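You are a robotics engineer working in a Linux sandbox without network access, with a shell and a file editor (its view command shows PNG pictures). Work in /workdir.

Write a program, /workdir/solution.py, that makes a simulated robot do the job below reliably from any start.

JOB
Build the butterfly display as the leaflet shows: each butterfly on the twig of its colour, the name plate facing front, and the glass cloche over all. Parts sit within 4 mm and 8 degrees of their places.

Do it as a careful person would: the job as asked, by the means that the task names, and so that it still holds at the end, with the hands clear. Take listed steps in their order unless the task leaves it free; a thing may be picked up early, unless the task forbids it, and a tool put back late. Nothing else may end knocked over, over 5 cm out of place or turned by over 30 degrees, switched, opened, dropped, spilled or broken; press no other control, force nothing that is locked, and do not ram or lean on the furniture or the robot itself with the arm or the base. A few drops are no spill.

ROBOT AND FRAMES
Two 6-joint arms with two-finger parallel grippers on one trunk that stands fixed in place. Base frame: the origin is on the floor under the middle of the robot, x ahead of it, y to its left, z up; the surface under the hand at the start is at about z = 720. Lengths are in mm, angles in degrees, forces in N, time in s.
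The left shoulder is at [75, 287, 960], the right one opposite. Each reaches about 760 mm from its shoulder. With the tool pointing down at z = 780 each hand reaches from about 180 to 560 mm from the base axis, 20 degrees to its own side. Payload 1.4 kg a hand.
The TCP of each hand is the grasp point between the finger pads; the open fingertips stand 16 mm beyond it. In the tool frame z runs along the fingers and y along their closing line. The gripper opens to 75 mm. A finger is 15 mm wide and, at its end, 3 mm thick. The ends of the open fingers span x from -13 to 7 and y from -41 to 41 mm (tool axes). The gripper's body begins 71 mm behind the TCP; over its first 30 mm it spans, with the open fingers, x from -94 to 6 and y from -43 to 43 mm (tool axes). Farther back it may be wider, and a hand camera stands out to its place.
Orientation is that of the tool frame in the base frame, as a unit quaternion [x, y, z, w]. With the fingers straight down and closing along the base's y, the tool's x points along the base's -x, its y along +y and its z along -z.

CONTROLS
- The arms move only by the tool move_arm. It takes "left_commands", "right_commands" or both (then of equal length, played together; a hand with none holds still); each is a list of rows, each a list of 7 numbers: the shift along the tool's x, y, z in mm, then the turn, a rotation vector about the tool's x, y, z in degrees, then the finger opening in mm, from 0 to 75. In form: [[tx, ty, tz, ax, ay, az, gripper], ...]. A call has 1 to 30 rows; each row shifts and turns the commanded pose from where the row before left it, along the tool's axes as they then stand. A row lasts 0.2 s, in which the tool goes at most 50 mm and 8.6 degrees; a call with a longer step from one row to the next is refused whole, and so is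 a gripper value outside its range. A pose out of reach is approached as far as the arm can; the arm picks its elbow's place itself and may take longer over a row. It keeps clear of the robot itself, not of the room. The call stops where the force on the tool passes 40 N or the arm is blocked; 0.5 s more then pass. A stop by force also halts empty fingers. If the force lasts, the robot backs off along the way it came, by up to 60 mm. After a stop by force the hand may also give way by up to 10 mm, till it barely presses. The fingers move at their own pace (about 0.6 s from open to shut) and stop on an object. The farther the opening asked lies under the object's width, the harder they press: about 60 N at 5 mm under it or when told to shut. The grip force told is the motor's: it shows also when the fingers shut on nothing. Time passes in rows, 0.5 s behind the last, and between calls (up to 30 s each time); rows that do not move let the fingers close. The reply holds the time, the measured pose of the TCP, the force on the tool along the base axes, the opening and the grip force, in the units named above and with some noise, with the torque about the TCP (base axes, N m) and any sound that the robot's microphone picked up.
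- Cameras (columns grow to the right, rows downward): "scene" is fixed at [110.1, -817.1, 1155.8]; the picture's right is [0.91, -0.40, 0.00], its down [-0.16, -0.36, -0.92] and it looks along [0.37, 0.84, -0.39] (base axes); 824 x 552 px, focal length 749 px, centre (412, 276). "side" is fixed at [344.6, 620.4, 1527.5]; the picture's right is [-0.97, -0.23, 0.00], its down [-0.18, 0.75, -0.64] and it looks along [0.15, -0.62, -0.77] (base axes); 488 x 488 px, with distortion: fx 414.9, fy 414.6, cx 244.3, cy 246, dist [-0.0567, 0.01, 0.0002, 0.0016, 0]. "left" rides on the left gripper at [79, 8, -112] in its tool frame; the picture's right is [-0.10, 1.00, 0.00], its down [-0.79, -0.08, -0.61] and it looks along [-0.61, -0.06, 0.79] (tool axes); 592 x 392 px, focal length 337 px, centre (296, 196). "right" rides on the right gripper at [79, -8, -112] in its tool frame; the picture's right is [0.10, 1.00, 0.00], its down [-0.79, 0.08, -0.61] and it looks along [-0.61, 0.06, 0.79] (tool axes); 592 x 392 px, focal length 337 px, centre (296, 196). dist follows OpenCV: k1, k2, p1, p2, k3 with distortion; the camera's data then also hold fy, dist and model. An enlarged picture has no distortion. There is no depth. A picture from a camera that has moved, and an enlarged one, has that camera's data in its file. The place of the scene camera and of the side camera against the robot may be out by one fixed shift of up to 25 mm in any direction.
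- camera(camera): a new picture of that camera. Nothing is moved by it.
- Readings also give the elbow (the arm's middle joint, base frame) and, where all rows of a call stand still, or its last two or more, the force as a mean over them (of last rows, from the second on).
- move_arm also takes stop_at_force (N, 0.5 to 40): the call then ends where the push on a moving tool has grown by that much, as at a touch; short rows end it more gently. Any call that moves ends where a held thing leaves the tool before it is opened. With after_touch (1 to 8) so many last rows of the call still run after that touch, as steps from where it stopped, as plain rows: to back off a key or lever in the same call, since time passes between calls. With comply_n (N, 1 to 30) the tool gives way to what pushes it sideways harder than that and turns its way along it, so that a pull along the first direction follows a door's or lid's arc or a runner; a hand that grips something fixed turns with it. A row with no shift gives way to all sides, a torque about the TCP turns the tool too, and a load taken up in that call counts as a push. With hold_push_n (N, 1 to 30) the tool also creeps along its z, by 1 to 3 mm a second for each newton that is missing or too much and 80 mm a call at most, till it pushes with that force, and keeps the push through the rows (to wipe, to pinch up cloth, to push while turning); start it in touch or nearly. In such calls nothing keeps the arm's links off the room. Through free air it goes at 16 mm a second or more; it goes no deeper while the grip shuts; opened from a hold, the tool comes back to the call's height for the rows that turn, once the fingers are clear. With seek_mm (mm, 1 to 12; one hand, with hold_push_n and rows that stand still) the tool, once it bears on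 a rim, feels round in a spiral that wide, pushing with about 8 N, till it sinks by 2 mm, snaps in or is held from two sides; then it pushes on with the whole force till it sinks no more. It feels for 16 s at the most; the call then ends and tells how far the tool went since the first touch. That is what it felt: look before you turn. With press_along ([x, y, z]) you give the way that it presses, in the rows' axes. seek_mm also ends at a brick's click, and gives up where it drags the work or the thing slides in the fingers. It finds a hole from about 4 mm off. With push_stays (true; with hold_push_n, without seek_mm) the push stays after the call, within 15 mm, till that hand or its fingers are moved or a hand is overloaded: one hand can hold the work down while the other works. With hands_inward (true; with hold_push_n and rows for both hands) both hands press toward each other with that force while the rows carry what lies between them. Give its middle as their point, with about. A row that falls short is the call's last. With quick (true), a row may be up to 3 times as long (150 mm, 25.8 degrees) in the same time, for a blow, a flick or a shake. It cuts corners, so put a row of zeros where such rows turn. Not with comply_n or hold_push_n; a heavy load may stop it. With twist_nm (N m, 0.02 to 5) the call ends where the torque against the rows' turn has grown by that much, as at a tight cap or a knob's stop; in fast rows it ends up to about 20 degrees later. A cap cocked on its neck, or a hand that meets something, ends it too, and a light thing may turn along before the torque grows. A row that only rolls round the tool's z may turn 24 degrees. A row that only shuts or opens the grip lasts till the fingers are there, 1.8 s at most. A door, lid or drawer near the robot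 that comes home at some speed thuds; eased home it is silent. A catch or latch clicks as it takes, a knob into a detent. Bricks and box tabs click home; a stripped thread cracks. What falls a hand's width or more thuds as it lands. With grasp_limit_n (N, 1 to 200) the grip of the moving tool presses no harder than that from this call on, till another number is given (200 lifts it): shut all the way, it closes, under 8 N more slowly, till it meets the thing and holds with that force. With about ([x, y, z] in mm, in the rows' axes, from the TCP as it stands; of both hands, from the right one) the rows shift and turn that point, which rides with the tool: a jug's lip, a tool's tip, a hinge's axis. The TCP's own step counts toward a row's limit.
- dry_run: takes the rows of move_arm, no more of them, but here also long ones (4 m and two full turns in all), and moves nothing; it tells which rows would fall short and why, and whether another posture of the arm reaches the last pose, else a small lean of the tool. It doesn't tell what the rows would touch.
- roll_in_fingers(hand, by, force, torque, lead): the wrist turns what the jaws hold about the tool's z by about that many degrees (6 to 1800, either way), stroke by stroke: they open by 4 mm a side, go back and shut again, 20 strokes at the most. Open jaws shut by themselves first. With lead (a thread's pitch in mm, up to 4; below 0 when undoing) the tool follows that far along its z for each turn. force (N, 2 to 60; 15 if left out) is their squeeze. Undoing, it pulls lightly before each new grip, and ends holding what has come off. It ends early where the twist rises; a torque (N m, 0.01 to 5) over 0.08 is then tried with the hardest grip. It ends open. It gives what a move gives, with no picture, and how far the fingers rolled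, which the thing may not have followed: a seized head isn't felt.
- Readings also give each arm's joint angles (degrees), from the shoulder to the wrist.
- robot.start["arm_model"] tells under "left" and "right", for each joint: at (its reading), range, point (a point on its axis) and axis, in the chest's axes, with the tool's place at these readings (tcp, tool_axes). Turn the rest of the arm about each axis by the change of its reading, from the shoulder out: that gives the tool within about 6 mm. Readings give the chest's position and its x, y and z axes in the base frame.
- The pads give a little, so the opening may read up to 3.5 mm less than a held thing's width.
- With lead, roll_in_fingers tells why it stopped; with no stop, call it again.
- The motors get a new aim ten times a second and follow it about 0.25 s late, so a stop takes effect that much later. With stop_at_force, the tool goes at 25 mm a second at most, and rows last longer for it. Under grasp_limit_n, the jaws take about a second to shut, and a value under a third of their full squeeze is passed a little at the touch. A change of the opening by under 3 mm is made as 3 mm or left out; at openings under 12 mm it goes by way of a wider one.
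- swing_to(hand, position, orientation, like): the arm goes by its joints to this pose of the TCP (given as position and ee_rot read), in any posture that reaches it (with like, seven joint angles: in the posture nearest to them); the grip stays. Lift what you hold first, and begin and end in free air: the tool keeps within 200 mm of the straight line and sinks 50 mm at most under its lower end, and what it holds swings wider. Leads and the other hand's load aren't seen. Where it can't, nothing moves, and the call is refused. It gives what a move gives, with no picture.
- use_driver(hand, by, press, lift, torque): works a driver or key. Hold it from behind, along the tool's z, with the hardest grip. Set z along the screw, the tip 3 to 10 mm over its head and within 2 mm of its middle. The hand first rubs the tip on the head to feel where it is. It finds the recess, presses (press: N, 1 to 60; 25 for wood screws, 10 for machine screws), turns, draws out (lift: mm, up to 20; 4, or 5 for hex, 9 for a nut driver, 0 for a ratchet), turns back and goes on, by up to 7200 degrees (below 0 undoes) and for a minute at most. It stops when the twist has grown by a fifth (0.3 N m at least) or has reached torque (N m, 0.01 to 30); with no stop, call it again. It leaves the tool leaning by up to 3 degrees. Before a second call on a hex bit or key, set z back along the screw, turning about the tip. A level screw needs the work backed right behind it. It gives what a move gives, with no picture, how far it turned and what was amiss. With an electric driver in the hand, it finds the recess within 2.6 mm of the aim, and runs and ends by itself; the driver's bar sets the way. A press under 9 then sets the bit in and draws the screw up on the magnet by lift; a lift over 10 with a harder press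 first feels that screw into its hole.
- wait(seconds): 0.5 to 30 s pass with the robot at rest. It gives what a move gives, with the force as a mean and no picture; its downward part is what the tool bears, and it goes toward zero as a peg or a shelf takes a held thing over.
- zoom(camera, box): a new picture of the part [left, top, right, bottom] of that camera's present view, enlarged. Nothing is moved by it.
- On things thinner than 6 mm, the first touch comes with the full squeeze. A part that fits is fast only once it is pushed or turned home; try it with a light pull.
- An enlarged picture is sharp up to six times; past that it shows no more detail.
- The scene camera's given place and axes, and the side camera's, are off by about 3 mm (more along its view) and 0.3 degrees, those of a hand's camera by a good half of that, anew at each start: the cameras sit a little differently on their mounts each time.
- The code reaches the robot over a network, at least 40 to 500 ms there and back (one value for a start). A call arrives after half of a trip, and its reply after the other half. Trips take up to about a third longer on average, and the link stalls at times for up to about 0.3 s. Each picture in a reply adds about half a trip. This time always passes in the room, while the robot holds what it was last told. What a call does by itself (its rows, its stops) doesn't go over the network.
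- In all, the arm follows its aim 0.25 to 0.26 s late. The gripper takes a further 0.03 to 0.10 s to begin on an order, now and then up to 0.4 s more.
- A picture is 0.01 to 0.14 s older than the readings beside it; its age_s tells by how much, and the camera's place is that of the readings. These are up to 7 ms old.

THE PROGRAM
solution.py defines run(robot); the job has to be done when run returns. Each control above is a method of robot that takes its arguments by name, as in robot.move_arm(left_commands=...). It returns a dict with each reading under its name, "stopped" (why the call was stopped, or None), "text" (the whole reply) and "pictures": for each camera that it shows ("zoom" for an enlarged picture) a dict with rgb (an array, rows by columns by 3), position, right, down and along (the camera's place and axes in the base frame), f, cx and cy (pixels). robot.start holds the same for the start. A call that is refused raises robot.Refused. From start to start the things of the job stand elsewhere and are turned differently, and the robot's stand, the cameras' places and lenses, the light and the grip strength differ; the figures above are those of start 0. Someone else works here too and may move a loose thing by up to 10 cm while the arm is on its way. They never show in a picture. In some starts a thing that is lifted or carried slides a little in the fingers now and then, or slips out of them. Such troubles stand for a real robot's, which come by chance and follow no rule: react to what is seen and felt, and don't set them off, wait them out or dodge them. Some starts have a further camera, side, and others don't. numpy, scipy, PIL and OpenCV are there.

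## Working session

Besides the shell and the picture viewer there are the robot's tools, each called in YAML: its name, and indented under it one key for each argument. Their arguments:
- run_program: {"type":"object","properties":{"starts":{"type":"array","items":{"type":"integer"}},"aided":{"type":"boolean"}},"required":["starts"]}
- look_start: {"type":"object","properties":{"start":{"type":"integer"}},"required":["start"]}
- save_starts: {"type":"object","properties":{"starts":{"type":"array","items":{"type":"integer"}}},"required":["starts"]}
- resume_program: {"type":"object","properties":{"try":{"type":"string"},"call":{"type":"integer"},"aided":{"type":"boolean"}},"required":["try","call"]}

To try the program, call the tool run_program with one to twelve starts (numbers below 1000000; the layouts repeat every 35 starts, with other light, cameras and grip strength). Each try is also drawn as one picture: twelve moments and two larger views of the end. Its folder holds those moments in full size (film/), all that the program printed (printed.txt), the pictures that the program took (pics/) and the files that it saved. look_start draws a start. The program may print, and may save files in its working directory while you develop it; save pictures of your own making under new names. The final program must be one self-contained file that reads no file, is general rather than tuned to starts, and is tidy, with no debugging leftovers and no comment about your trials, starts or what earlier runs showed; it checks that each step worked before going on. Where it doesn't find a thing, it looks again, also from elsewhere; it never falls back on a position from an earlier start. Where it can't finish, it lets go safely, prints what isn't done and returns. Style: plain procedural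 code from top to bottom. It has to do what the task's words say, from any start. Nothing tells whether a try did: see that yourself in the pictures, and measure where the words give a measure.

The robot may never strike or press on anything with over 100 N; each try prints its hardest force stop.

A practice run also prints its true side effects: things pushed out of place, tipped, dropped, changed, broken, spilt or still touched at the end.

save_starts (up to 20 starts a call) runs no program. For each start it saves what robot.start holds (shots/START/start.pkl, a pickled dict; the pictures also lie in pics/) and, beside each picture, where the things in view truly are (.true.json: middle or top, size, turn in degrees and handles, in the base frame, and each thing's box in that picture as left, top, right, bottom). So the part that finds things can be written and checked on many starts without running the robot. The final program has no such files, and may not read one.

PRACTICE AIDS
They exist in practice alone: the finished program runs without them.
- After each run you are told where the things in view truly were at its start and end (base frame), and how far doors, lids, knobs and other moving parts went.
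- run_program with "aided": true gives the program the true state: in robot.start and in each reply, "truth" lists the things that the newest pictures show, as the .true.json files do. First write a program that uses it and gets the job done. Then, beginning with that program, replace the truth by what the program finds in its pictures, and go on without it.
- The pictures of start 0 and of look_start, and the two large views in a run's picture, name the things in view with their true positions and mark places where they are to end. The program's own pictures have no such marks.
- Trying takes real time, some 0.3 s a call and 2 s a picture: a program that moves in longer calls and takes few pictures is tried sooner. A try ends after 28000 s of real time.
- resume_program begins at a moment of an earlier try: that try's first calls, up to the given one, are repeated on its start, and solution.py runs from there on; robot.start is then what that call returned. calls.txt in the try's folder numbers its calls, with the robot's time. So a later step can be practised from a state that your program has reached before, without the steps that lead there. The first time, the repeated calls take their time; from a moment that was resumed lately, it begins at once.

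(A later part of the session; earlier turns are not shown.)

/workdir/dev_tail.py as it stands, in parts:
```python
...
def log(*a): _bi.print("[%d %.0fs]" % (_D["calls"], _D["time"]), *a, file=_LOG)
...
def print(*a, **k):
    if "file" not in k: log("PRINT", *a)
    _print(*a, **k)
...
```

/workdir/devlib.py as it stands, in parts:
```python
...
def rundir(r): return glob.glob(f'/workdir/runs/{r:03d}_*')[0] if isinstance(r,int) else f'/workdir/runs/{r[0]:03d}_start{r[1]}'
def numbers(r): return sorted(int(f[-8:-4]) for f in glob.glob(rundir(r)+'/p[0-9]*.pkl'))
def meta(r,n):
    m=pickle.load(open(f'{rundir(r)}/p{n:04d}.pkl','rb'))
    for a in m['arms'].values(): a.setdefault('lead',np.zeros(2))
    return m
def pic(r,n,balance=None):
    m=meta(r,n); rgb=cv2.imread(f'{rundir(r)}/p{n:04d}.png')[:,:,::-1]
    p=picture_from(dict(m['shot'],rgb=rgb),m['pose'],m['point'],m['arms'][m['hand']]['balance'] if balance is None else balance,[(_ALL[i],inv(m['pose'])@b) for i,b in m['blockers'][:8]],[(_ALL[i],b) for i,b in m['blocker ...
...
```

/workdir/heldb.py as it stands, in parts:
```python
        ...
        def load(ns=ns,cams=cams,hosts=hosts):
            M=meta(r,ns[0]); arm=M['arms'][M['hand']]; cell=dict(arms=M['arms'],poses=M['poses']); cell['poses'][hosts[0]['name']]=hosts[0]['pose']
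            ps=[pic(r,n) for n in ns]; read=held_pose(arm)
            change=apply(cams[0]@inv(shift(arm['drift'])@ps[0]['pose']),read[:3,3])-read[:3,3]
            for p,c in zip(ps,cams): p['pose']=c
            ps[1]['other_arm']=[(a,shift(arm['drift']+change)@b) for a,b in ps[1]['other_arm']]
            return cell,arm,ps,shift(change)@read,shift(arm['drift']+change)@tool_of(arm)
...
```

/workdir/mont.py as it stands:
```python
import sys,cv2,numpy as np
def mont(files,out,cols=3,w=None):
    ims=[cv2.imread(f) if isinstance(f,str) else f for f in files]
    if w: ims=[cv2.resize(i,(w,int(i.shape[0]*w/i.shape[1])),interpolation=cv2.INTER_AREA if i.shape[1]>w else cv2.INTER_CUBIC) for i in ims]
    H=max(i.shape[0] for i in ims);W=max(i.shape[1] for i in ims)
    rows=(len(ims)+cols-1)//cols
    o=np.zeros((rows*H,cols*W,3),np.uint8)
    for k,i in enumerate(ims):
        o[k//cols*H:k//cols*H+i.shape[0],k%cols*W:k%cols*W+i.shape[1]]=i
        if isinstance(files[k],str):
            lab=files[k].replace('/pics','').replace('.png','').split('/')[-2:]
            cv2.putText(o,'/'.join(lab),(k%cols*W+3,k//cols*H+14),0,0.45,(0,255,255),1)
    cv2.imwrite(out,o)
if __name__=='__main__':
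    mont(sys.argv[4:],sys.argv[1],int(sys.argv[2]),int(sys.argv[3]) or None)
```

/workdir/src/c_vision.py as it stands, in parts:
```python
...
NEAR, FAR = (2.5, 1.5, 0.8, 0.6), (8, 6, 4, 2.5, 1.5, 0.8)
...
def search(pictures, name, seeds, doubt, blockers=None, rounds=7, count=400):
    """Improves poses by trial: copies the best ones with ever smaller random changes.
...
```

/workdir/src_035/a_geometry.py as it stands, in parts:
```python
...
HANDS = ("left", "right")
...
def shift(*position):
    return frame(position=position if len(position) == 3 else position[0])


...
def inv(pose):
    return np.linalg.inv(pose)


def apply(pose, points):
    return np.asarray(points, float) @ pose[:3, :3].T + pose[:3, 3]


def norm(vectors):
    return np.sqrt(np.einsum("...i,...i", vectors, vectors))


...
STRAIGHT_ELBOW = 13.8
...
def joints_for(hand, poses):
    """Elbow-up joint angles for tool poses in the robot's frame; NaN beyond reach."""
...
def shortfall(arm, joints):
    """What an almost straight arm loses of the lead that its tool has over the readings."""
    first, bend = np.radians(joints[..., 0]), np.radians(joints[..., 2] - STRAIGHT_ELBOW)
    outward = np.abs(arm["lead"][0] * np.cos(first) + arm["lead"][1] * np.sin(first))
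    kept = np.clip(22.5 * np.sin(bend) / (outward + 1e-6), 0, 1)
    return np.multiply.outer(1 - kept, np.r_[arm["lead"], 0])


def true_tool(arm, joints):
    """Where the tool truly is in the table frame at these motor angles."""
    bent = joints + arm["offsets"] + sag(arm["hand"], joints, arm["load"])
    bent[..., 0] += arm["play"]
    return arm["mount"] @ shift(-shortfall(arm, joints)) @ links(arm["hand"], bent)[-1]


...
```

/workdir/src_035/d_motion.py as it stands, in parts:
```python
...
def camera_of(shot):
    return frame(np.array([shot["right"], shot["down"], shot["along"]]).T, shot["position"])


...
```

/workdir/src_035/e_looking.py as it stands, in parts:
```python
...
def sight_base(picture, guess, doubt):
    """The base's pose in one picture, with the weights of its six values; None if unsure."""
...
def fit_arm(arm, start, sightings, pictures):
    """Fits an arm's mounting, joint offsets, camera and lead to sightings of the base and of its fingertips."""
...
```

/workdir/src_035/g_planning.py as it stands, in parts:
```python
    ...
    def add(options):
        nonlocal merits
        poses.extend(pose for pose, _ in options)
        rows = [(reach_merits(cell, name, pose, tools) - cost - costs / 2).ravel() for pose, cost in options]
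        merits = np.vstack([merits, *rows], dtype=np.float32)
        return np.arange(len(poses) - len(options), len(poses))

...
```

View /workdir/v/a.png

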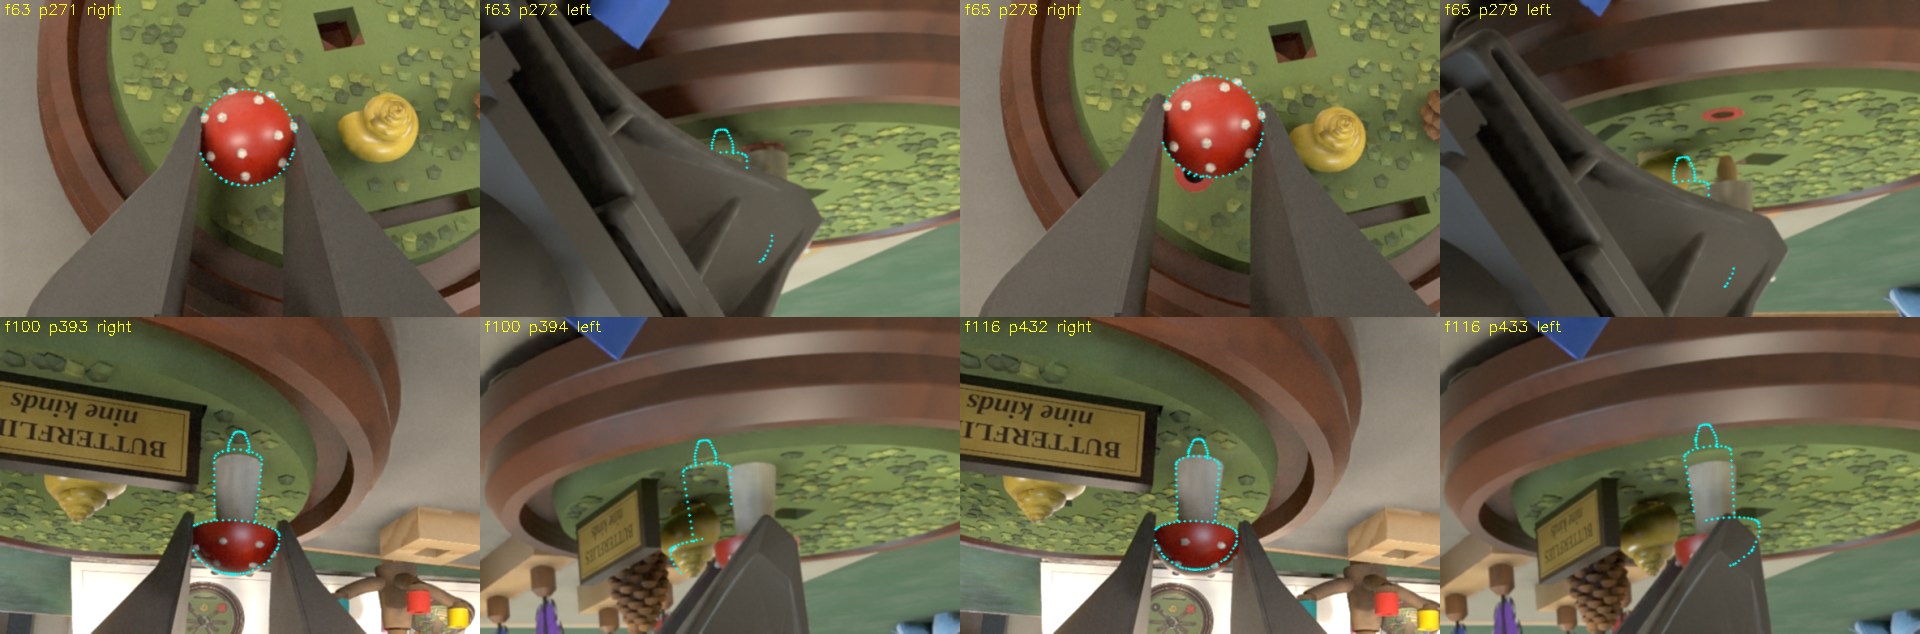

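```bash
cd /workdir && export OMP_NUM_THREADS=1 && sed -n '/^\[255 /,/^\[298 /p;/^\[375 /,/^\[480 /p' runs/036_start151/log.txt | grep -E "registered" | cut -c1-150 | sed 's/tilt 0.0 yaw 0.0//'; grep -n '"base"' -A12 src/b_shapes.py | head -40; cat > bigreg.py <<'EOF'
import glob,re,numpy as np,collections
d=collections.defaultdict(list)
for f in sorted(glob.glob('runs/03[2-9]*/log.txt')):
    for l in open(f):
        m=re.search(r'registered #(\d+) \[(.*?)\] (.*?) s([\d.]+) tilt \S+ yaw \S+ (.*) \(',l)
        if m:
            v=[np.array(x.split(),float) for x in re.findall(r'\[(.*?)\]',m[5])]
            for i,x in enumerate(v): d[m[3]].append((np.linalg.norm(x),f[5:-8],m[1],i,len(v)))
for h,v in d.items():
    v.sort(reverse=True); print(h,len(v),np.percentile([x[0] for x in v],[50,90,99]).round(1),[('%.0f'%x[0],x[1].replace('_start','/'),x[2],x[3]) for x in v[:24] if x[0]>6])
EOF
python3 bigreg.py
```

```text
[263 510s] registered #58 [262, 263] base s0.72  [ 0.9 -0.6  3.1] [-14.   -2.2   0.8] (0.2s)
[267 514s] registered #60 [266, 267] base s0.74  [-0.3  0.4  0.3] [-12.   -5.8  -0.3] (0.2s)
[272 521s] registered #62 [271, 272] base s0.63  [-0.1  0.8  0.6] [-1.2 -0.6 -0.8] (0.1s)
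[279 530s] registered #64 [278, 279] base s0.58  [0.  0.6 0.1] [-0.3 -0.3 -0.3] (0.1s)
[285 539s] registered #66 [284, 285] base s0.62  [-0.1  0.2  0.2] [ 0.3  0.1 -0.7] (0.1s)
[291 547s] registered #68 [290, 291] base s0.60  [-0.1  0.2  0.5] [-0.6 -0.4 -0.5] (0.1s)
[297 555s] registered #70 [296, 297] base s0.59  [ 0.3 -0.   0.3] [-0.5 -0.6 -0.4] (0.1s)
[383 719s] registered #93 [382, 383] base s0.75  [-0.6  0.6  1.7] [-9.4 -3.8 -0.1] (0.2s)
[386 722s] registered #95 [385, 386] base s0.72  [ 0.  -0.2 -0.1] [-11.2  -0.5   0.9] (0.2s)
[391 729s] registered #97 [390, 391] base s0.57  [ 0.1 -0.3 -0. ] [-10.9  -1.    0.7] (0.2s)
[394 732s] registered #99 [393, 394] base s0.53  [-0.3 -0.1  0. ] [-0.5 -0.1 -0.7] (0.1s)
[401 741s] registered #101 [400, 401] base s0.77  [-0.5  0.3  0.3] [-11.   -0.9   0.8] (0.2s)
[406 748s] registered #103 [405, 406] base s0.71  [ 0.2 -0.2  0. ] [-11.   -1.    0.7] (0.3s)
[413 757s] registered #105 [412, 413] base s0.61  [ 0.5 -0.8  0.2] [-10.   -2.9   0.2] (0.1s)
[416 760s] registered #107 [415, 416] base s0.50  [ 0.  -0.1  0.1] [-0.1 -0.  -0.7] (0.1s)
[423 770s] registered #109 [422, 423] base s0.75  [ 0.3 -0.4 -0.1] [-12.5   0.6   1.5] (0.1s)
[426 773s] registered #111 [425, 426] base s0.74  [ 0.4 -0.  -0.1] [-10.7  -2.7   0.5] (0.2s)
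[430 777s] registered #113 [429, 430] base s0.63  [-0.5  0.8  0.2] [-11.3  -1.4   0.9] (0.2s)
[433 780s] registered #115 [432, 433] base s0.51  [-0.6  0.5  0.1] [-0.2  0.2 -0.8] (0.1s)
[442 793s] registered #117 [441, 442] base s0.76  [ 0.  -0.4  0.1] [-10.8  -1.4   0.7] (0.2s)
[446 798s] registered #119 [445, 446] base s0.71  [-0.3  0.9 -0. ] [-9.5 -4.3 -0.1] (0.2s)
[450 803s] registered #121 [449, 450] base s0.67  [-0.4 -0.2  0.3] [-10.7  -1.5   0.7] (0.1s)
[453 806s] registered #123 [452, 453] base s0.51  [-0.8  0.4  0.4] [-0.1 -0.  -0.7] (0.1s)
[460 816s] registered #125 [459, 460] base s0.75  [ 0.1 -0.5  0.2] [-9.8 -3.8  0.1] (0.1s)
[463 819s] registered #127 [462, 463] base s0.70  [-0.3 -0.2 -0. ] [-9.4 -4.5 -0.1] (0.2s)
[471 829s] registered #129 [470, 471] base s0.68  [0.3 0.1 0.1] [-10.6  -2.    0.6] (0.1s)
[474 832s] registered #131 [473, 474] base s0.51  [0.1 0.2 0.4] [-11.3  -0.1   1. ] (0.1s)
[479 839s] registered #133 [478, 479] base s0.58  [-0.7 -0.4 -0.3] [-0.8 -0.1  1.2] (0.1s)
[489 860s] registered #135 [482, 484, 487, 489] base s0.82  [ 0.4 -0.7 -0.1] [-0.3  0.3 -0.3] [1.6 1.2 2.7] [-0.4 -0.2  0.1] (0.3s)
[489 860s] registered #137 [482, 484, 487, 489] base s0.83  [ 0.4 -0.7 -0.1] [-0.3  0.3 -0.2] [1.6 1.2 2.7] [-0.3 -0.2  0.1] (0.3s)
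[489 860s] registered #139 [482, 484, 487, 489] base s0.84  [ 0.4 -0.7 -0.1] [-0.3  0.3 -0.3] [1.6 1.2 2.7] [-0.2 -0.1  0.1] (0.2s)
[489 860s] registered #141 [482, 484, 487, 489] base s0.84  [ 0.4 -0.7 -0.1] [-0.3  0.3 -0.3] [1.6 1.1 2.7] [-0.2 -0.1  0.1] (0.2s)
[523 937s] registered #148 [522, 523] base s0.74  [0.6 0.6 2.1] [-5.7 -4.6  0.4] (0.2s)
[527 942s] registered #150 [526, 527] base s0.72  [ 0.   0.1 -0.1] [-5.7 -4.6  0.3] (0.2s)
[536 954s] registered #152 [535, 536] base s0.69  [-0.3  0.1  0.1] [-5.7 -4.6  0.5] (0.2s)
[539 958s] registered #154 [538, 539] base s0.71  [-0.2 -0.5  0.1] [-5.7 -4.3  0.5] (0.2s)
[544 964s] registered #156 [543, 544] base s0.77  [-5.7 -4.3  0.4] [1.5 0.9 1.4] (0.2s)
[563 1002s] registered #161 [562, 563] lower branch s0.80 tilt 0.5 yaw 0.2 [-1.   1.   1.4] [-11.   -2.3   1.2] (0.4s)
[566 1005s] registered #163 [565, 566] lower branch s0.81 tilt 0.5 yaw 0.3 [ 0.1 -0.2 -0.1] [-10.   -3.6   0.8] (0.4s)
[572 1013s] registered #165 [571, 572] lower branch s0.78 tilt 0.9 yaw -0.4 [-0.1 -0.2 -0.3] [-9.5 -4.3  0.5] (0.4s)
[576 1018s] registered #167 [575, 576] lower branch s0.70 tilt 1.8 yaw -0.2 [-0.3 -0.1 -0.9] [-11.3  -1.6   0.8] (0.4s)
[581 1025s] registered #169 [580, 581] lower branch s0.84 tilt 1.0 yaw -0.0 [-10.6  -3.4   0.9] [-0.3  0.2  0.3] (0.5s)
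[602 1066s] registered #174 [601, 602] lower branch s0.72 tilt 0.8 yaw 0.2 [-2.6  0.9  0.3] [-12.7  -2.9   0.9] (0.5s)
[606 1071s] registered #176 [605, 606] lower branch s0.74 tilt 0.8 yaw 0.2 [ 0.4 -1.8  0.1] [-13.   -2.8   1. ] (0.5s)
[609 1074s] registered #178 [608, 609] lower branch s0.73 tilt 0.9 yaw 0.2 [-0.  -0.1 -0.4] [-12.1  -4.1   0.6] (0.5s)
[615 1082s] registered #180 [614, 615] lower branch s0.74 tilt 0.9 yaw -0.3 [0.6 0.7 0.6] [-11.3  -3.9   0.5] (0.4s)
[618 1085s] registered #182 [617, 618] lower branch s0.47 tilt 0.5 yaw 0.1 [0.6 0.7 0.4] [-0.3  0.1 -0.2] (0.4s)
[623 1092s] registered #184 [622, 623] lower branch s0.46 tilt 0.4 yaw 0.4 [-0.4  0.1 -0.2] [-1.4  0.6 -0.7] (0.4s)
[628 1102s] registered #186 [626, 628] lower branch s0.83 tilt 0.4 yaw 0.2 [-1.2  0.5 -1. ] [0.8 1.  0.8] (0.1s)
[648 1137s] registered #191 [647, 648] lower branch s0.82 tilt 0.8 yaw -0.3 [-2.8  0.4 -0.6] [ 0.2 -0.2  0.9] (0.1s)
[654 1145s] registered #193 [653, 654] lower branch s0.80 tilt 0.7 yaw -0.2 [ 0.1 -0.2  0.5] [0.1 0.  1. ] (0.2s)
[658 1149s] registered #195 [657, 658] lower branch s0.78 tilt 0.6 yaw -0.1 [0.1 0.5 0.6] [0.  0.1 1. ] (0.5s)
[662 1154s] registered #197 [661, 662] lower branch s0.79 tilt 0.5 yaw -0.7 [-0.2  0.1  0.3] [-0.4 -0.   0.9] (0.4s)
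[667 1161s] registered #199 [666, 667] lower branch s0.76 tilt 0.4 yaw -0.6 [-0.3  0.   0.9] [-3.1  0.6 -0.6] (0.5s)
[688 1204s] registered #204 [687, 688] lower branch s0.76 tilt 0.8 yaw -0.3 [-0.6  1.6  1.2] [ 0.4 -1.2  0.4] (0.4s)
[691 1208s] registered #206 [690, 691] lower branch s0.72 tilt 1.3 yaw -0.1 [ 0.2 -1.   0.2] [ 1.  -0.7  0.4] (0.4s)
[696 1214s] registered #208 [695, 696] lower branch s0.74 tilt 1.2 yaw -0.1 [ 0.4 -0.3  0.5] [ 0.8 -0.5  0.4] (0.4s)
[702 1222s] registered #210 [701, 702] lower branch s0.73 tilt 1.2 yaw 0.5 [ 0.2 -0.3  0.2] [ 1.1 -0.6  0.4] (0.4s)
[705 1226s] registered #212 [704, 705] lower branch s0.75 tilt 1.1 yaw 0.3 [-0.5  0.9  1.2] [1.3 0.  0.2] (0.4s)
[710 1232s] registered #214 [709, 710] lower branch s0.81 tilt 0.5 yaw -0.1 [0.8 0.  0.3] [-0.5  2.1 -0.4] (0.4s)
[720 1254s] registered #216 [713, 715, 718, 720] base s0.81  [ 0.5 -0.2 -0.2] [-0.4  0.3 -0.4] [0.6 0.2 0.6] [-0.2 -0.  -0.1] (0.2s)
[720 1254s] registered #218 [713, 715, 718, 720] base s0.81  [ 0.5 -0.2 -0.2] [-0.4  0.3 -0.4] [0.6 0.2 0.7] [-0.2 -0.  -0.1] (0.2s)
[720 1254s] registered #220 [713, 715, 718, 720] base s0.81  [ 0.5 -0.3 -0.1] [-0.4  0.3 -0.4] [0.6 0.2 0.7] [-0.2 -0.1 -0.1] (0.3s)
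[720 1254s] registered #222 [713, 715, 718, 720] base s0.80  [ 0.5 -0.2 -0.1] [-0.4  0.3 -0.4] [0.6 0.2 0.7] [-0.2 -0.  -0.1] (0.2s)
[720 1254s] registered #224 [713, 715, 718, 720] lower branch s0.79 tilt 0.5 yaw -0.4 [ 1.8 -0.4  0. ] [-0.1 -1.1 -1.6] [1.4 1.1 0.4] [1.  0.1 0.2] (0
[720 1254s] registered #226 [713, 715, 718, 720] lower branch s0.79 tilt 0.5 yaw -0.4 [ 1.8 -0.4  0.1] [-0.1 -1.1 -1.5] [1.5 1.1 0.4] [1.  0.1 0.2] (0
[720 1254s] registered #228 [713, 715, 718, 720] lower branch s0.79 tilt 0.5 yaw -0.4 [ 1.8 -0.4  0.1] [-0.1 -1.1 -1.5] [1.4 1.1 0.4] [1.  0.1 0.2] (0
[720 1254s] registered #230 [713, 715, 718, 720] lower branch s0.79 tilt 0.5 yaw -0.4 [ 1.8 -0.4  0.1] [-0.1 -1.1 -1.5] [1.4 1.1 0.4] [1.  0.1 0.2] (0
[743 1309s] registered #236 [742, 743] lower branch s0.78 tilt 1.1 yaw -0.6 [-0.1  0.4  0.1] [-1.3  1.2  1. ] (0.0s)
[746 1312s] registered #238 [745, 746] lower branch s0.79 tilt 1.1 yaw -0.6 [-1.2 -1.2  1.1] [-1.5  1.2  1.1] (0.3s)
[751 1319s] registered #240 [750, 751] lower branch s0.75 tilt 1.3 yaw -0.1 [ 1.7  0.5 -0.1] [-1.2  2.2  0.8] (0.4s)
[754 1322s] registered #242 [753, 754] lower branch s0.79 tilt 1.0 yaw 0.0 [ 0.1 -0.1  0.6] [-2.3  0.   2.3] (0.1s)
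[759 1329s] registered #244 [758, 759] lower branch s0.62 tilt 1.7 yaw 0.1 [-0.2  0.4  0.2] [-2.1  0.   2.8] (0.6s)
[784 1379s] registered #249 [783, 784] upper branch s0.85 tilt 0.4 yaw -0.3 [-2.5  0.9  1.6] [-1.4  0.3 -0.2] (0.2s)
[789 1386s] registered #251 [788, 789] upper branch s0.85 tilt 0.4 yaw -0.3 [-0.3 -0.7 -0.3] [-1.6  0.5 -0.1] (0.1s)
[795 1393s] registered #253 [794, 795] upper branch s0.87 tilt 0.5 yaw -0.3 [-0.2  0.2 -0.2] [-1.8  0.4  0.1] (0.1s)
[803 1404s] registered #255 [802, 803] upper branch s0.82 tilt 0.4 yaw -0.0 [-0.  -0.3 -1.1] [-7.4 -2.3  0.4] (0.4s)
[809 1413s] registered #257 [808, 809] upper branch s0.82 tilt 0.3 yaw -0.3 [-0.2  0.6  0.8] [-7.8 -1.6  0.5] (0.2s)
[815 1420s] registered #259 [814, 815] upper branch s0.83 tilt 0.4 yaw -0.3 [-0.1 -0.  -0.4] [-8.8 -0.2  1. ] (0.4s)
[823 1431s] registered #261 [822, 823] upper branch s0.48 tilt 8.3 yaw -0.2 [ 0.7  0.  -1.2] [2.  2.  0.7] (0.7s)
[831 1450s] registered #263 [830, 831] tray s0.92  [2.6 2.2 0.5] [0.9 1.  1.7] (0.1s)
[834 1453s] registered #265 [833, 834] tray s0.88  [ 0.2 -0.6  0.6] [1.2 1.4 1.6] (0.1s)
[850 1476s] registered #267 [849, 850] tray s0.92  [0.4 0.6 0.5] [1.2 1.1 1.8] (0.1s)
[853 1479s] registered #269 [852, 853] tray s0.90  [1.1 0.1 0.1] [1.3 1.  1.6] (0.1s)
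[877 1527s] registered #274 [876, 877] upper branch s0.87 tilt 0.4 yaw 0.2 [-3.2  1.1  1.4] [-1.5  0.6  0.6] (0.3s)
[883 1536s] registered #276 [882, 883] upper branch s0.81 tilt 0.4 yaw 0.1 [1.1 0.1 0.7] [-1.5  0.8  0.6] (0.1s)
[886 1539s] registered #278 [885, 886] upper branch s0.81 tilt 0.4 yaw 0.1 [-0.2 -0.2 -0.3] [-1.4  0.7  0.6] (0.1s)
[892 1546s] registered #280 [891, 892] upper branch s0.83 tilt 0.4 yaw 0.2 [-0.2  0.8  0.5] [-0.6  0.4  0.5] (0.1s)
[895 1549s] registered #282 [894, 895] upper branch s0.80 tilt 0.3 yaw 0.0 [-0.3  0.8  0.4] [-1.2  1.   0.7] (0.1s)
[900 1556s] registered #284 [899, 900] upper branch s0.83 tilt 0.6 yaw 0.1 [-0.6  0.3  0.3] [-2.3  0.9  1.7] (0.1s)
[905 1566s] registered #286 [903, 905] upper branch s0.89 tilt 0.4 yaw 0.1 [-2.2  1.6  0.7] [-2.5  0.9  1.3] (0.1s)
[924 1602s] registered #291 [923, 924] upper branch s0.71 tilt 0.5 yaw 0.2 [-1.4  2.   2.1] [-7.  -4.5 -0.3] (0.4s)
[928 1607s] registered #293 [927, 928] upper branch s0.51 tilt 0.3 yaw 0.0 [ 0.1  0.6 -0.3] [0.7 0.5 0.8] (0.4s)
[934 1616s] registered #295 [933, 934] upper branch s0.81 tilt 0.4 yaw 0.1 [ 0.3 -0.5 -0.1] [-1.7  1.1 -1.2] (0.1s)
[938 1621s] registered #297 [937, 938] upper branch s0.83 tilt 0.4 yaw 0.2 [ 0.1 -0.1  0.1] [-1.2  0.8 -1.4] (0.1s)
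[942 1626s] registered #299 [941, 942] upper branch s0.77 tilt 0.3 yaw 0.4 [ 0.2  0.  -0.4] [-1.   0.7 -1.5] (0.1s)
[945 1629s] registered #301 [944, 945] upper branch s0.79 tilt 1.6 yaw 0.3 [-0.5  0.6 -0. ] [-1.2  1.3 -1.7] (0.1s)
[950 1636s] registered #303 [949, 950] upper branch s0.77 tilt 0.5 yaw 0.3 [-1.3  1.2 -1.5] [-0.5  2.2  1.6] (0.3s)
[955 1645s] registered #305 [953, 955] upper branch s0.87 tilt 0.1 yaw 0.3 [0.3 2.8 0.1] [-2.5  0.9  1.8] (0.1s)
[977 1687s] registered #310 [976, 977] upper branch s0.82 tilt 0.4 yaw 0.2 [-2.7  2.4  1.6] [-2.4  0.2  0.3] (0.2s)
[980 1690s] registered #312 [979, 980] upper branch s0.83 tilt 0.4 yaw 0.2 [-0.3 -0.2 -0.4] [-2.6  0.2  0.4] (0.1s)
[986 1698s] registered #314 [985, 986] upper branch s0.82 tilt 0.8 yaw 0.2 [ 0.4 -0.4  0.8] [-1.9  0.1  0.3] (0.1s)
[989 1701s] registered #316 [988, 989] upper branch s0.78 tilt 1.0 yaw 0.2 [-0.3  0.2  0.7] [-1.2 -0.3 -0.2] (0.1s)
[994 1708s] registered #318 [993, 994] upper branch s0.85 tilt 1.0 yaw -0.0 [-1.3 -0.1 -0.3] [-3.1  2.   0.2] (0.2s)
[1014 1745s] registered #323 [1013, 1014] upper branch s0.76 tilt 1.0 yaw 0.1 [-2.8  2.6  0.3] [-1.5  0.9  0.5] (0.4s)
[1017 1748s] registered #325 [1016, 1017] upper branch s0.82 tilt 1.0 yaw 0.3 [ 0.4 -0.2 -0.1] [-2.   0.1  0.5] (0.1s)
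[1024 1758s] registered #327 [1023, 1024] upper branch s0.78 tilt 0.8 yaw -0.6 [ 0.  -0.7  0.1] [-1.9  0.2  0.7] (0.1s)
[1027 1761s] registered #329 [1026, 1027] upper branch s0.76 tilt 0.3 yaw -0.9 [-0.  -0.3  0.9] [-2.2  0.6  0.4] (0.1s)
[1032 1768s] registered #331 [1031, 1032] upper branch s0.77 tilt 0.4 yaw -1.1 [-2.2  0.6  0.2] [-2.8  3.4  1.1] (0.2s)
[1052 1808s] registered #336 [1051, 1052] upper branch s0.78 tilt 0.3 yaw -1.0 [-2.6  3.2  1.4] [-1.   2.  -0.9] (0.3s)
[1055 1812s] registered #338 [1054, 1055] upper branch s0.80 tilt 0.3 yaw -0.9 [-0.2  0.   0.6] [-1.2  2.  -0.8] (0.1s)
[1059 1816s] registered #340 [1058, 1059] upper branch s0.81 tilt 0.5 yaw -0.4 [ 0.3 -0.7 -0.2] [-1.3  2.  -0.6] (0.1s)
[1062 1820s] registered #342 [1061, 1062] upper branch s0.71 tilt 2.2 yaw 0.0 [-0.  -0.3 -0. ] [-1.1  1.8 -1.3] (0.9s)
[1067 1827s] registered #344 [1066, 1067] upper branch s0.77 tilt 0.2 yaw 0.1 [-0.8  1.9 -1.1] [-2.4  2.9  0.6] (0.4s)
[1077 1848s] registered #346 [1070, 1072, 1075, 1077] base s0.87  [-0.1 -0.1  0.1] [ 0.8 -0.3 -0.2] [-0.6  0.6  0.7] [-0.1  0.2  0.8] 
[1077 1848s] registered #348 [1070, 1072, 1075, 1077] base s0.87  [-0.1 -0.1  0.1] [ 0.8 -0.3 -0.2] [-0.7  0.5  0.7] [-0.1  0.2  0.8] 
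[1077 1848s] registered #350 [1070, 1072, 1075, 1077] base s0.87  [-0.1 -0.1  0.1] [ 0.8 -0.4 -0.2] [-0.7  0.5  0.7] [-0.1  0.2  0.8] 
[1077 1848s] registered #352 [1070, 1072, 1075, 1077] base s0.88  [-0.1 -0.1  0.1] [ 0.8 -0.4 -0.2] [-0.7  0.5  0.8] [-0.1  0.2  0.8] 
[1077 1848s] registered #354 [1070, 1072, 1075, 1077] lower branch s0.85 tilt 0.6 yaw 0.1 [ 0.8 -0.1  0.6] [ 1.3 -0.   0.8] [0.  0.8 1.6] [ 0.5 -0.2  
[1077 1848s] registered #356 [1070, 1072, 1075, 1077] lower branch s0.83 tilt 0.7 yaw 0.0 [ 0.6 -0.   0.9] [ 1.  -0.1  1. ] [-0.1  0.8  1.6] [ 0.1 -0.
[1077 1848s] registered #358 [1070, 1072, 1075, 1077] lower branch s0.83 tilt 0.5 yaw 0.1 [ 1.2 -0.1  0.3] [ 1.3 -0.1  0.7] [0.2 0.8 1.6] [ 0.7 -0.2  
[1077 1848s] registered #360 [1070, 1072, 1075, 1077] lower branch s0.83 tilt 0.7 yaw 0.0 [ 0.7 -0.1  0.8] [ 1.1 -0.1  1. ] [-0.   0.7  1.7] [ 0.2 -0.
[1077 1848s] registered #362 [1070, 1072, 1075, 1077] upper branch s0.74 tilt 0.4 yaw -0.1 [-0.1 -0.4  0.1] [-1.3 -0.4  1.3] [-1.   0.7  1. ] [-0.4 -0
[1077 1848s] registered #364 [1070, 1072, 1075, 1077] upper branch s0.79 tilt 0.3 yaw -0.1 [ 0.  -0.4  0.1] [-1.3 -0.4  1.3] [-1.   0.7  1. ] [-0.4 -0
[1077 1848s] registered #366 [1070, 1072, 1075, 1077] upper branch s0.80 tilt 0.3 yaw -0.1 [ 0.  -0.5  0.1] [-1.3 -0.4  1.3] [-1.   0.7  1. ] [-0.3 -0
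[1077 1848s] registered #368 [1070, 1072, 1075, 1077] upper branch s0.80 tilt 0.3 yaw -0.1 [ 0.  -0.4  0.1] [-1.3 -0.4  1.3] [-1.   0.7  1. ] [-0.4 -0
[1077 1848s] registered #370 [1070, 1072, 1075, 1077] upper branch s0.79 tilt 0.3 yaw -0.1 [ 0.  -0.5  0.1] [-1.2 -0.4  1.3] [-1.   0.7  1. ] [-0.4 -0
[1081 1861s] registered #372 [1079, 1081] upper branch s0.74 tilt 0.8 yaw 0.1 [1.7 1.3 1.4] [-2.2  0.6  0.3] (0.4s)
[1359 2479s] registered #404 [1357, 1359] upper branch s0.78 tilt 0.2 yaw -0.2 [-0.7 -0.1  0.7] [-1.9  0.5  1.4] (0.1s)
173:    "base": base_shape(),
174-    "tray": tray_shape(),
175-    "fingertips": shape([solid([(x, side * y, z) for x, y, z in FINGERTIP], "finger", 1) for side in (-1, 1)]),
176-    "fir cone": ornament_shape([lathe([(4, 9.3), (8.2, 12.3), (10.3, 17), (10.7, 22), (9.9, 28), (6.9, 36.5),
177-                                       (2.6, 43)], "scales", rough=1.0)]),
178-    "toadstool": ornament_shape([lathe([(12.5, 30), (12.3, 33), (9.8, 37), (5, 40), (1, 41)], "red"),
179-                                 lathe([(6.8, 8), (5.4, 30.5)], "stem")]),
180-    "snail": ornament_shape([whorl(120, 400), whorl(0, 160), whorl(360, 770), whorl(720, 1500),
181-                             lathe([(6, 8), (6, 12)], "olive")], ring(11, 12), ring(11, 31)),
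182-    "name plate": shape([box((-2.5, 2.5), (-28, 28), (0, 29), "black"),
183-                         box((-2.53, -2.47), (-25, 25), (10, 27), "gold")]),
184-    "lower branch": branch_shape([lathe([(14.3, 12), (13.8, 38), (12.8, 64)], "bark", spacing=3, rough=0.3),
185-                                  disc(12.7, 64, "wood"),
base 3468 [0.8 1.7 7.2] [('14', '036/151', '58', 1), ('13', '036/151', '60', 1), ('13', '036/151', '109', 1), ('11', '036/151', '113', 1), ('11', '036/151', '131', 1), ('11', '036/151', '95', 1), ('11', '036/151', '103', 1), ('11', '036/151', '101', 1), ('11', '036/151', '111', 1), ('11', '036/151', '97', 1), ('11', '036/151', '117', 1), ('11', '036/151', '121', 1), ('11', '036/151', '129', 1), ('11', '036/151', '125', 1), ('10', '036/151', '119', 1), ('10', '036/151', '127', 1), ('10', '036/151', '105', 1), ('10', '036/151', '93', 1), ('10', '033/87', '154', 1), ('10', '033/87', '160', 1), ('10', '033/87', '158', 1), ('10', '033/87', '156', 1), ('9', '034/88', '424', 1), ('9', '036/148', '290', 1)]
lower branch 2288 [1.4 2.3 3.7] [('13', '036/151', '176', 1), ('13', '036/151', '174', 1), ('13', '036/151', '178', 1), ('12', '036/151', '180', 1), ('11', '036/151', '167', 1), ('11', '036/151', '161', 1), ('11', '036/151', '169', 0), ('11', '036/151', '163', 1), ('10', '036/151', '165', 1), ('9', '034/74', '161', 1), ('7', '034/74', '163', 1), ('6', '034/74', '167', 1)]
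tray 144 [1.8 3.4 8.3] [('9', '034/88', '90', 0), ('9', '035/123', '86', 0), ('8', '034/74', '173', 0), ('7', '035/123', '90', 0)]
upper branch 1746 [1.3 2.3 4. ] [('9', '036/151', '259', 1), ('8', '036/151', '291', 1), ('8', '036/151', '257', 1), ('8', '036/151', '255', 1)]
```

```bash
cd /workdir && export OMP_NUM_THREADS=1 && cat > kerr.py <<'EOF'
import re
from devlib import *
for r in [(36,151),(33,87),(34,88),(36,148),(35,123)]:
    seen=set()
    for l in open(rundir(r)+'/log.txt'):
        m=re.search(r'registered #(\d+) \[(.*?)\] (.*?) s([\d.]+) tilt \S+ yaw \S+ (.*) \(',l)
        if not m or float(m[4])<0.68: continue
        v=[np.array(x.split(),float) for x in re.findall(r'\[(.*?)\]',m[5])]; ns=eval(m[2]+',')
        for n,x in list(zip(ns,v))[-1:]:
            M=meta(r,n); a=M['arms'][M['hand']]; key=tuple((a['joints']/3).round())
            if key in seen or (norm(x)<4 and a['joints'][1]<60): continue
            seen.add(key); print(r,n,M['hand'][0],a['joints'].round().astype(int),'lead',a['lead'].round(),'short',shortfall(a,a['joints']).round(),'err',x)
EOF
python3 kerr.py
```

```text
(36, 151) 263 l [  6  -9 148  19 -47  52] lead [-30.  -8.] short [-14.  -4.   0.] err [-14.   -2.2   0.8]
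(36, 151) 383 l [-10   3 146  -4 -39  34] lead [-30.  -8.] short [-12.  -3.   0.] err [-9.4 -3.8 -0.1]
(36, 151) 523 l [  9  12  99  68 -43  77] lead [-30.  -8.] short [-8. -2.  0.] err [-5.7 -4.6  0.4]
(36, 151) 563 l [-16  -6 146  -4 -26  19] lead [-30.  -8.] short [-11.  -3.   0.] err [-11.   -2.3   1.2]
(36, 151) 602 l [-10 -13 146   6 -30  24] lead [-30.  -8.] short [-12.  -3.   0.] err [-12.7  -2.9   0.9]
(36, 151) 803 l [-18  -6 132   9 -24  17] lead [-30.  -8.] short [-7. -2.  0.] err [-7.4 -2.3  0.4]
(36, 151) 924 l [-12  -6 131  19 -37  32] lead [-30.  -8.] short [-8. -2.  0.] err [-7.  -4.5 -0.3]
(36, 151) 1032 r [ 10  37  78  56  27 102] lead [17.  9.] short [0. 0. 0.] err [-2.8  3.4  1.1]
(33, 87) 370 r [ 19  65  42  58  28 110] lead [10. -1.] short [ 0. -0.  0.] err [-1.4  0.  -0.2]
(33, 87) 413 r [ 16  67  36  68  24 106] lead [10. -1.] short [ 1. -0.  0.] err [-1.1 -0.8 -0.9]
(34, 88) 101 r [  4  12 139 -19  34 -33] lead [24. -9.] short [ 5. -2.  0.] err [ 4.6 -2.2  1. ]
(34, 88) 148 r [-17   8 128  24  51 -74] lead [24. -9.] short [ 4. -2.  0.] err [ 3.1 -2.6  1.9]
(34, 88) 317 r [ -6  26 101  49  53 -94] lead [24. -9.] short [ 2. -1.  0.] err [ 2.9 -2.3  4.3]
(34, 88) 491 r [ 14  60  52  36  44 -57] lead [24. -9.] short [ 8. -3.  0.] err [-1.   0.5  0. ]
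(34, 88) 700 r [ 7 64 40 70 22 96] lead [24. -9.] short [13. -5.  0.] err [-1.6  3.6  0.1]
(34, 88) 1053 r [  0  30  66  65  41 -70] lead [24. -9.] short [ 6. -2.  0.] err [ 6.2 -2.2 -0.7]
(34, 88) 1074 r [ -1  35  53  78  32 -74] lead [24. -9.] short [ 9. -3.  0.] err [ 4.  -5.3  2.8]
(34, 88) 1089 r [ -7  33  55  82  33 -81] lead [24. -9.] short [ 9. -3.  0.] err [ 6.4 -5.1  1. ]
(35, 123) 172 r [-17   8 128  25  51 -73] lead [23. -7.] short [ 3. -1.  0.] err [ 1.  -3.6  2.6]
(35, 123) 516 r [ 16  60  49  40  40 -59] lead [23. -7.] short [ 8. -3.  0.] err [-2.3  2.1 -0.5]
(35, 123) 644 r [ 8 64 39 70 20 94] lead [23. -7.] short [13. -4.  0.] err [-2.8  4.5 -1.2]
(35, 123) 880 r [ 14  57  36  74  19 113] lead [23. -7.] short [13. -4.  0.] err [-2.4  4.4 -1.4]
(35, 123) 920 r [ 10  56  42  67  19 108] lead [23. -7.] short [11. -4.  0.] err [-2.6  4.1 -0. ]
(35, 123) 1055 r [  0  31  66  68  32 -73] lead [23. -7.] short [ 5. -2.  0.] err [ 5.  -2.   0.9]
```

```bash
cd /workdir && export OMP_NUM_THREADS=1 && cat > kcal.py <<'EOF'
import re
exec(open('/workdir/devlib.py').read())
data=[]
for f in sorted(glob.glob('runs/03[2-9]*/log.pkl')):
    run=f.split('/')[1]; r=(int(run[:3]),int(run[9:])); T=open(rundir(r)+'/log.txt').read(); L=pickle.load(open(f,'rb'))
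    ends={h:int(c) for c,h in re.findall(r"\[(\d+) \d+s\] calibrate \(True, '(\w+)'",T)}
    if len(ends)<2: continue
    cell=pickle.load(open(sorted(glob.glob(rundir(r)+'/cp*.pkl'))[0],'rb'))
    for h in HANDS:
        arm=cell['arms'][h]
        if norm(arm['lead'])<14: continue
        S=[];P=[]
        for n in numbers(r):
            if n>ends[h]: break
            M=meta(r,n)
            if M['hand']!=h or M['radius'] not in (130,95): continue
            p=pic(r,n); a=M['arms'][h]; p['joints']=joints_for(h,camera_of(M['shot'])@inv(a['lens'])); P.append(p)
            p['pose']=true_tool(dict(arm,play=a['play']),p['joints'])@arm['camera']
            s=sight_base(p,np.eye(4),(3,1))
            if s: S.append((p['joints'],a['play'],inv(p['pose'])@s[0],s[1]))
        R=[];seen=set()
        for m in re.finditer(r'registered #(\d+) \[(.*?)\] (.*?) s([\d.]+) tilt',T):
            if float(m[4])<0.7 or m[3]=='tray': continue
            call,ns,b,cams=L['fits'][int(m[1])]
            for n,c in zip(ns,cams):
                M=meta(r,n); a=M['arms'][h]; key=tuple((a['joints']/3).round())
                if M['hand']!=h or key in seen or a['load']: continue
                seen.add(key); R.append((a['joints'],a['play'],c,M['point']))
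        data.append((r,h,arm,S,[dict(p,maps={}) for p in P[:0]],R,fit_edges([dict(p,pose=arm['lens'],fingers=[],other_arm=[]) for p in P],'fingertips',np.eye(4),(4,0.01),reaches=FAR+(0.6,0.6),slack=(0.05,0.01))))
        data[-1][-1].pop('pictures'); print(r,h,len(S),len(R),arm['lead'],flush=True)
pickle.dump(data,open('v/kcal.pkl','wb'))
EOF
python3 kcal.py | wc -l; cat > kcal2.py <<'EOF'
exec(open('/workdir/devlib.py').read())
data=pickle.load(open('v/kcal.pkl','rb'))
old=shortfall
def make(K):
    def shortfall(arm, joints):
        first, half = np.radians(joints[..., 0]), np.radians(joints[..., 2] - STRAIGHT_ELBOW)/2
        outward = np.abs((arm["lead"][0] * np.cos(first) + arm["lead"][1] * np.sin(first))*np.sin(np.radians(joints[...,1])+half))
        kept = np.clip(K * np.sin(half) / (outward + 1e-6), 0, 1)
        return np.multiply.outer(1 - kept, np.r_[arm["lead"], 0])
    return shortfall
for r,h,arm,S,P,R,fing in data:
    fit_edges=lambda *a,**k: fing
    out=[]
    for shortfall in [old]+[make(K) for K in (38,41,44)]:
        a=dict(arm); fit_arm(a,arm['mount']@shift(-np.r_[arm['lead'],0]),S,[])
        E=np.array([apply(c@inv(true_tool(dict(a,play=pl),j)@a['camera']),pt)-pt for j,pl,c,pt in R])
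        out.append('%.2f/%4.1f'%(np.sqrt((norm(E)**2).mean()),norm(E).max()))
    print(r,h[0],arm['lead'].round(),len(R),'  '.join(out),a['lead'].round())
EOF
python3 kcal2.py
```

```text
14
(32, 55) r [-14.   2.] 29 1.02/ 2.4  1.02/ 2.4  1.02/ 2.4  1.02/ 2.4 [-14.   2.]
(32, 58) r [17. 17.] 21 2.26/ 5.2  1.74/ 3.4  1.62/ 3.0  1.56/ 2.7 [16. 19.]
(33, 93) r [15. 17.] 67 2.21/ 3.9  2.06/ 3.8  2.21/ 4.2  2.43/ 4.8 [15. 20.]
(34, 74) r [18. -2.] 42 2.38/ 6.6  2.35/ 6.6  2.36/ 6.6  2.37/ 6.6 [20. -4.]
(34, 77) r [16.  3.] 78 1.42/ 2.7  1.42/ 2.7  1.42/ 2.7  1.42/ 2.7 [16.  3.]
(34, 83) r [-16.   1.] 71 1.28/ 3.1  1.38/ 3.1  1.26/ 3.1  1.24/ 3.1 [-16.   1.]
(34, 88) r [24. -9.] 80 2.89/ 7.5  2.22/ 6.2  2.16/ 5.9  2.14/ 5.5 [ 26. -10.]
(35, 106) l [18.  2.] 36 1.62/ 3.6  1.62/ 3.6  1.62/ 3.6  1.62/ 3.6 [18.  2.]
(35, 110) l [-12.  11.] 46 2.06/ 3.4  2.15/ 3.8  2.24/ 3.9  1.99/ 3.4 [-14.   9.]
(35, 123) r [23. -7.] 88 3.35/ 8.3  2.60/ 5.1  2.51/ 4.8  2.45/ 4.6 [25. -9.]
(35, 74) r [17. -1.] 73 1.46/ 2.8  1.45/ 2.8  1.45/ 2.8  1.46/ 2.8 [18. -1.]
(36, 151) l [-30.  -8.] 35 4.65/12.3  2.10/ 4.5  2.12/ 4.5  2.16/ 4.5 [-31.  -8.]
(36, 151) r [17.  9.] 81 2.76/ 4.3  2.76/ 4.4  2.84/ 4.4  2.92/ 4.5 [18.  9.]
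(36, 152) l [  7. -13.] 32 2.09/ 4.2  2.15/ 4.5  2.14/ 4.5  2.13/ 4.4 [  9. -14.]
```

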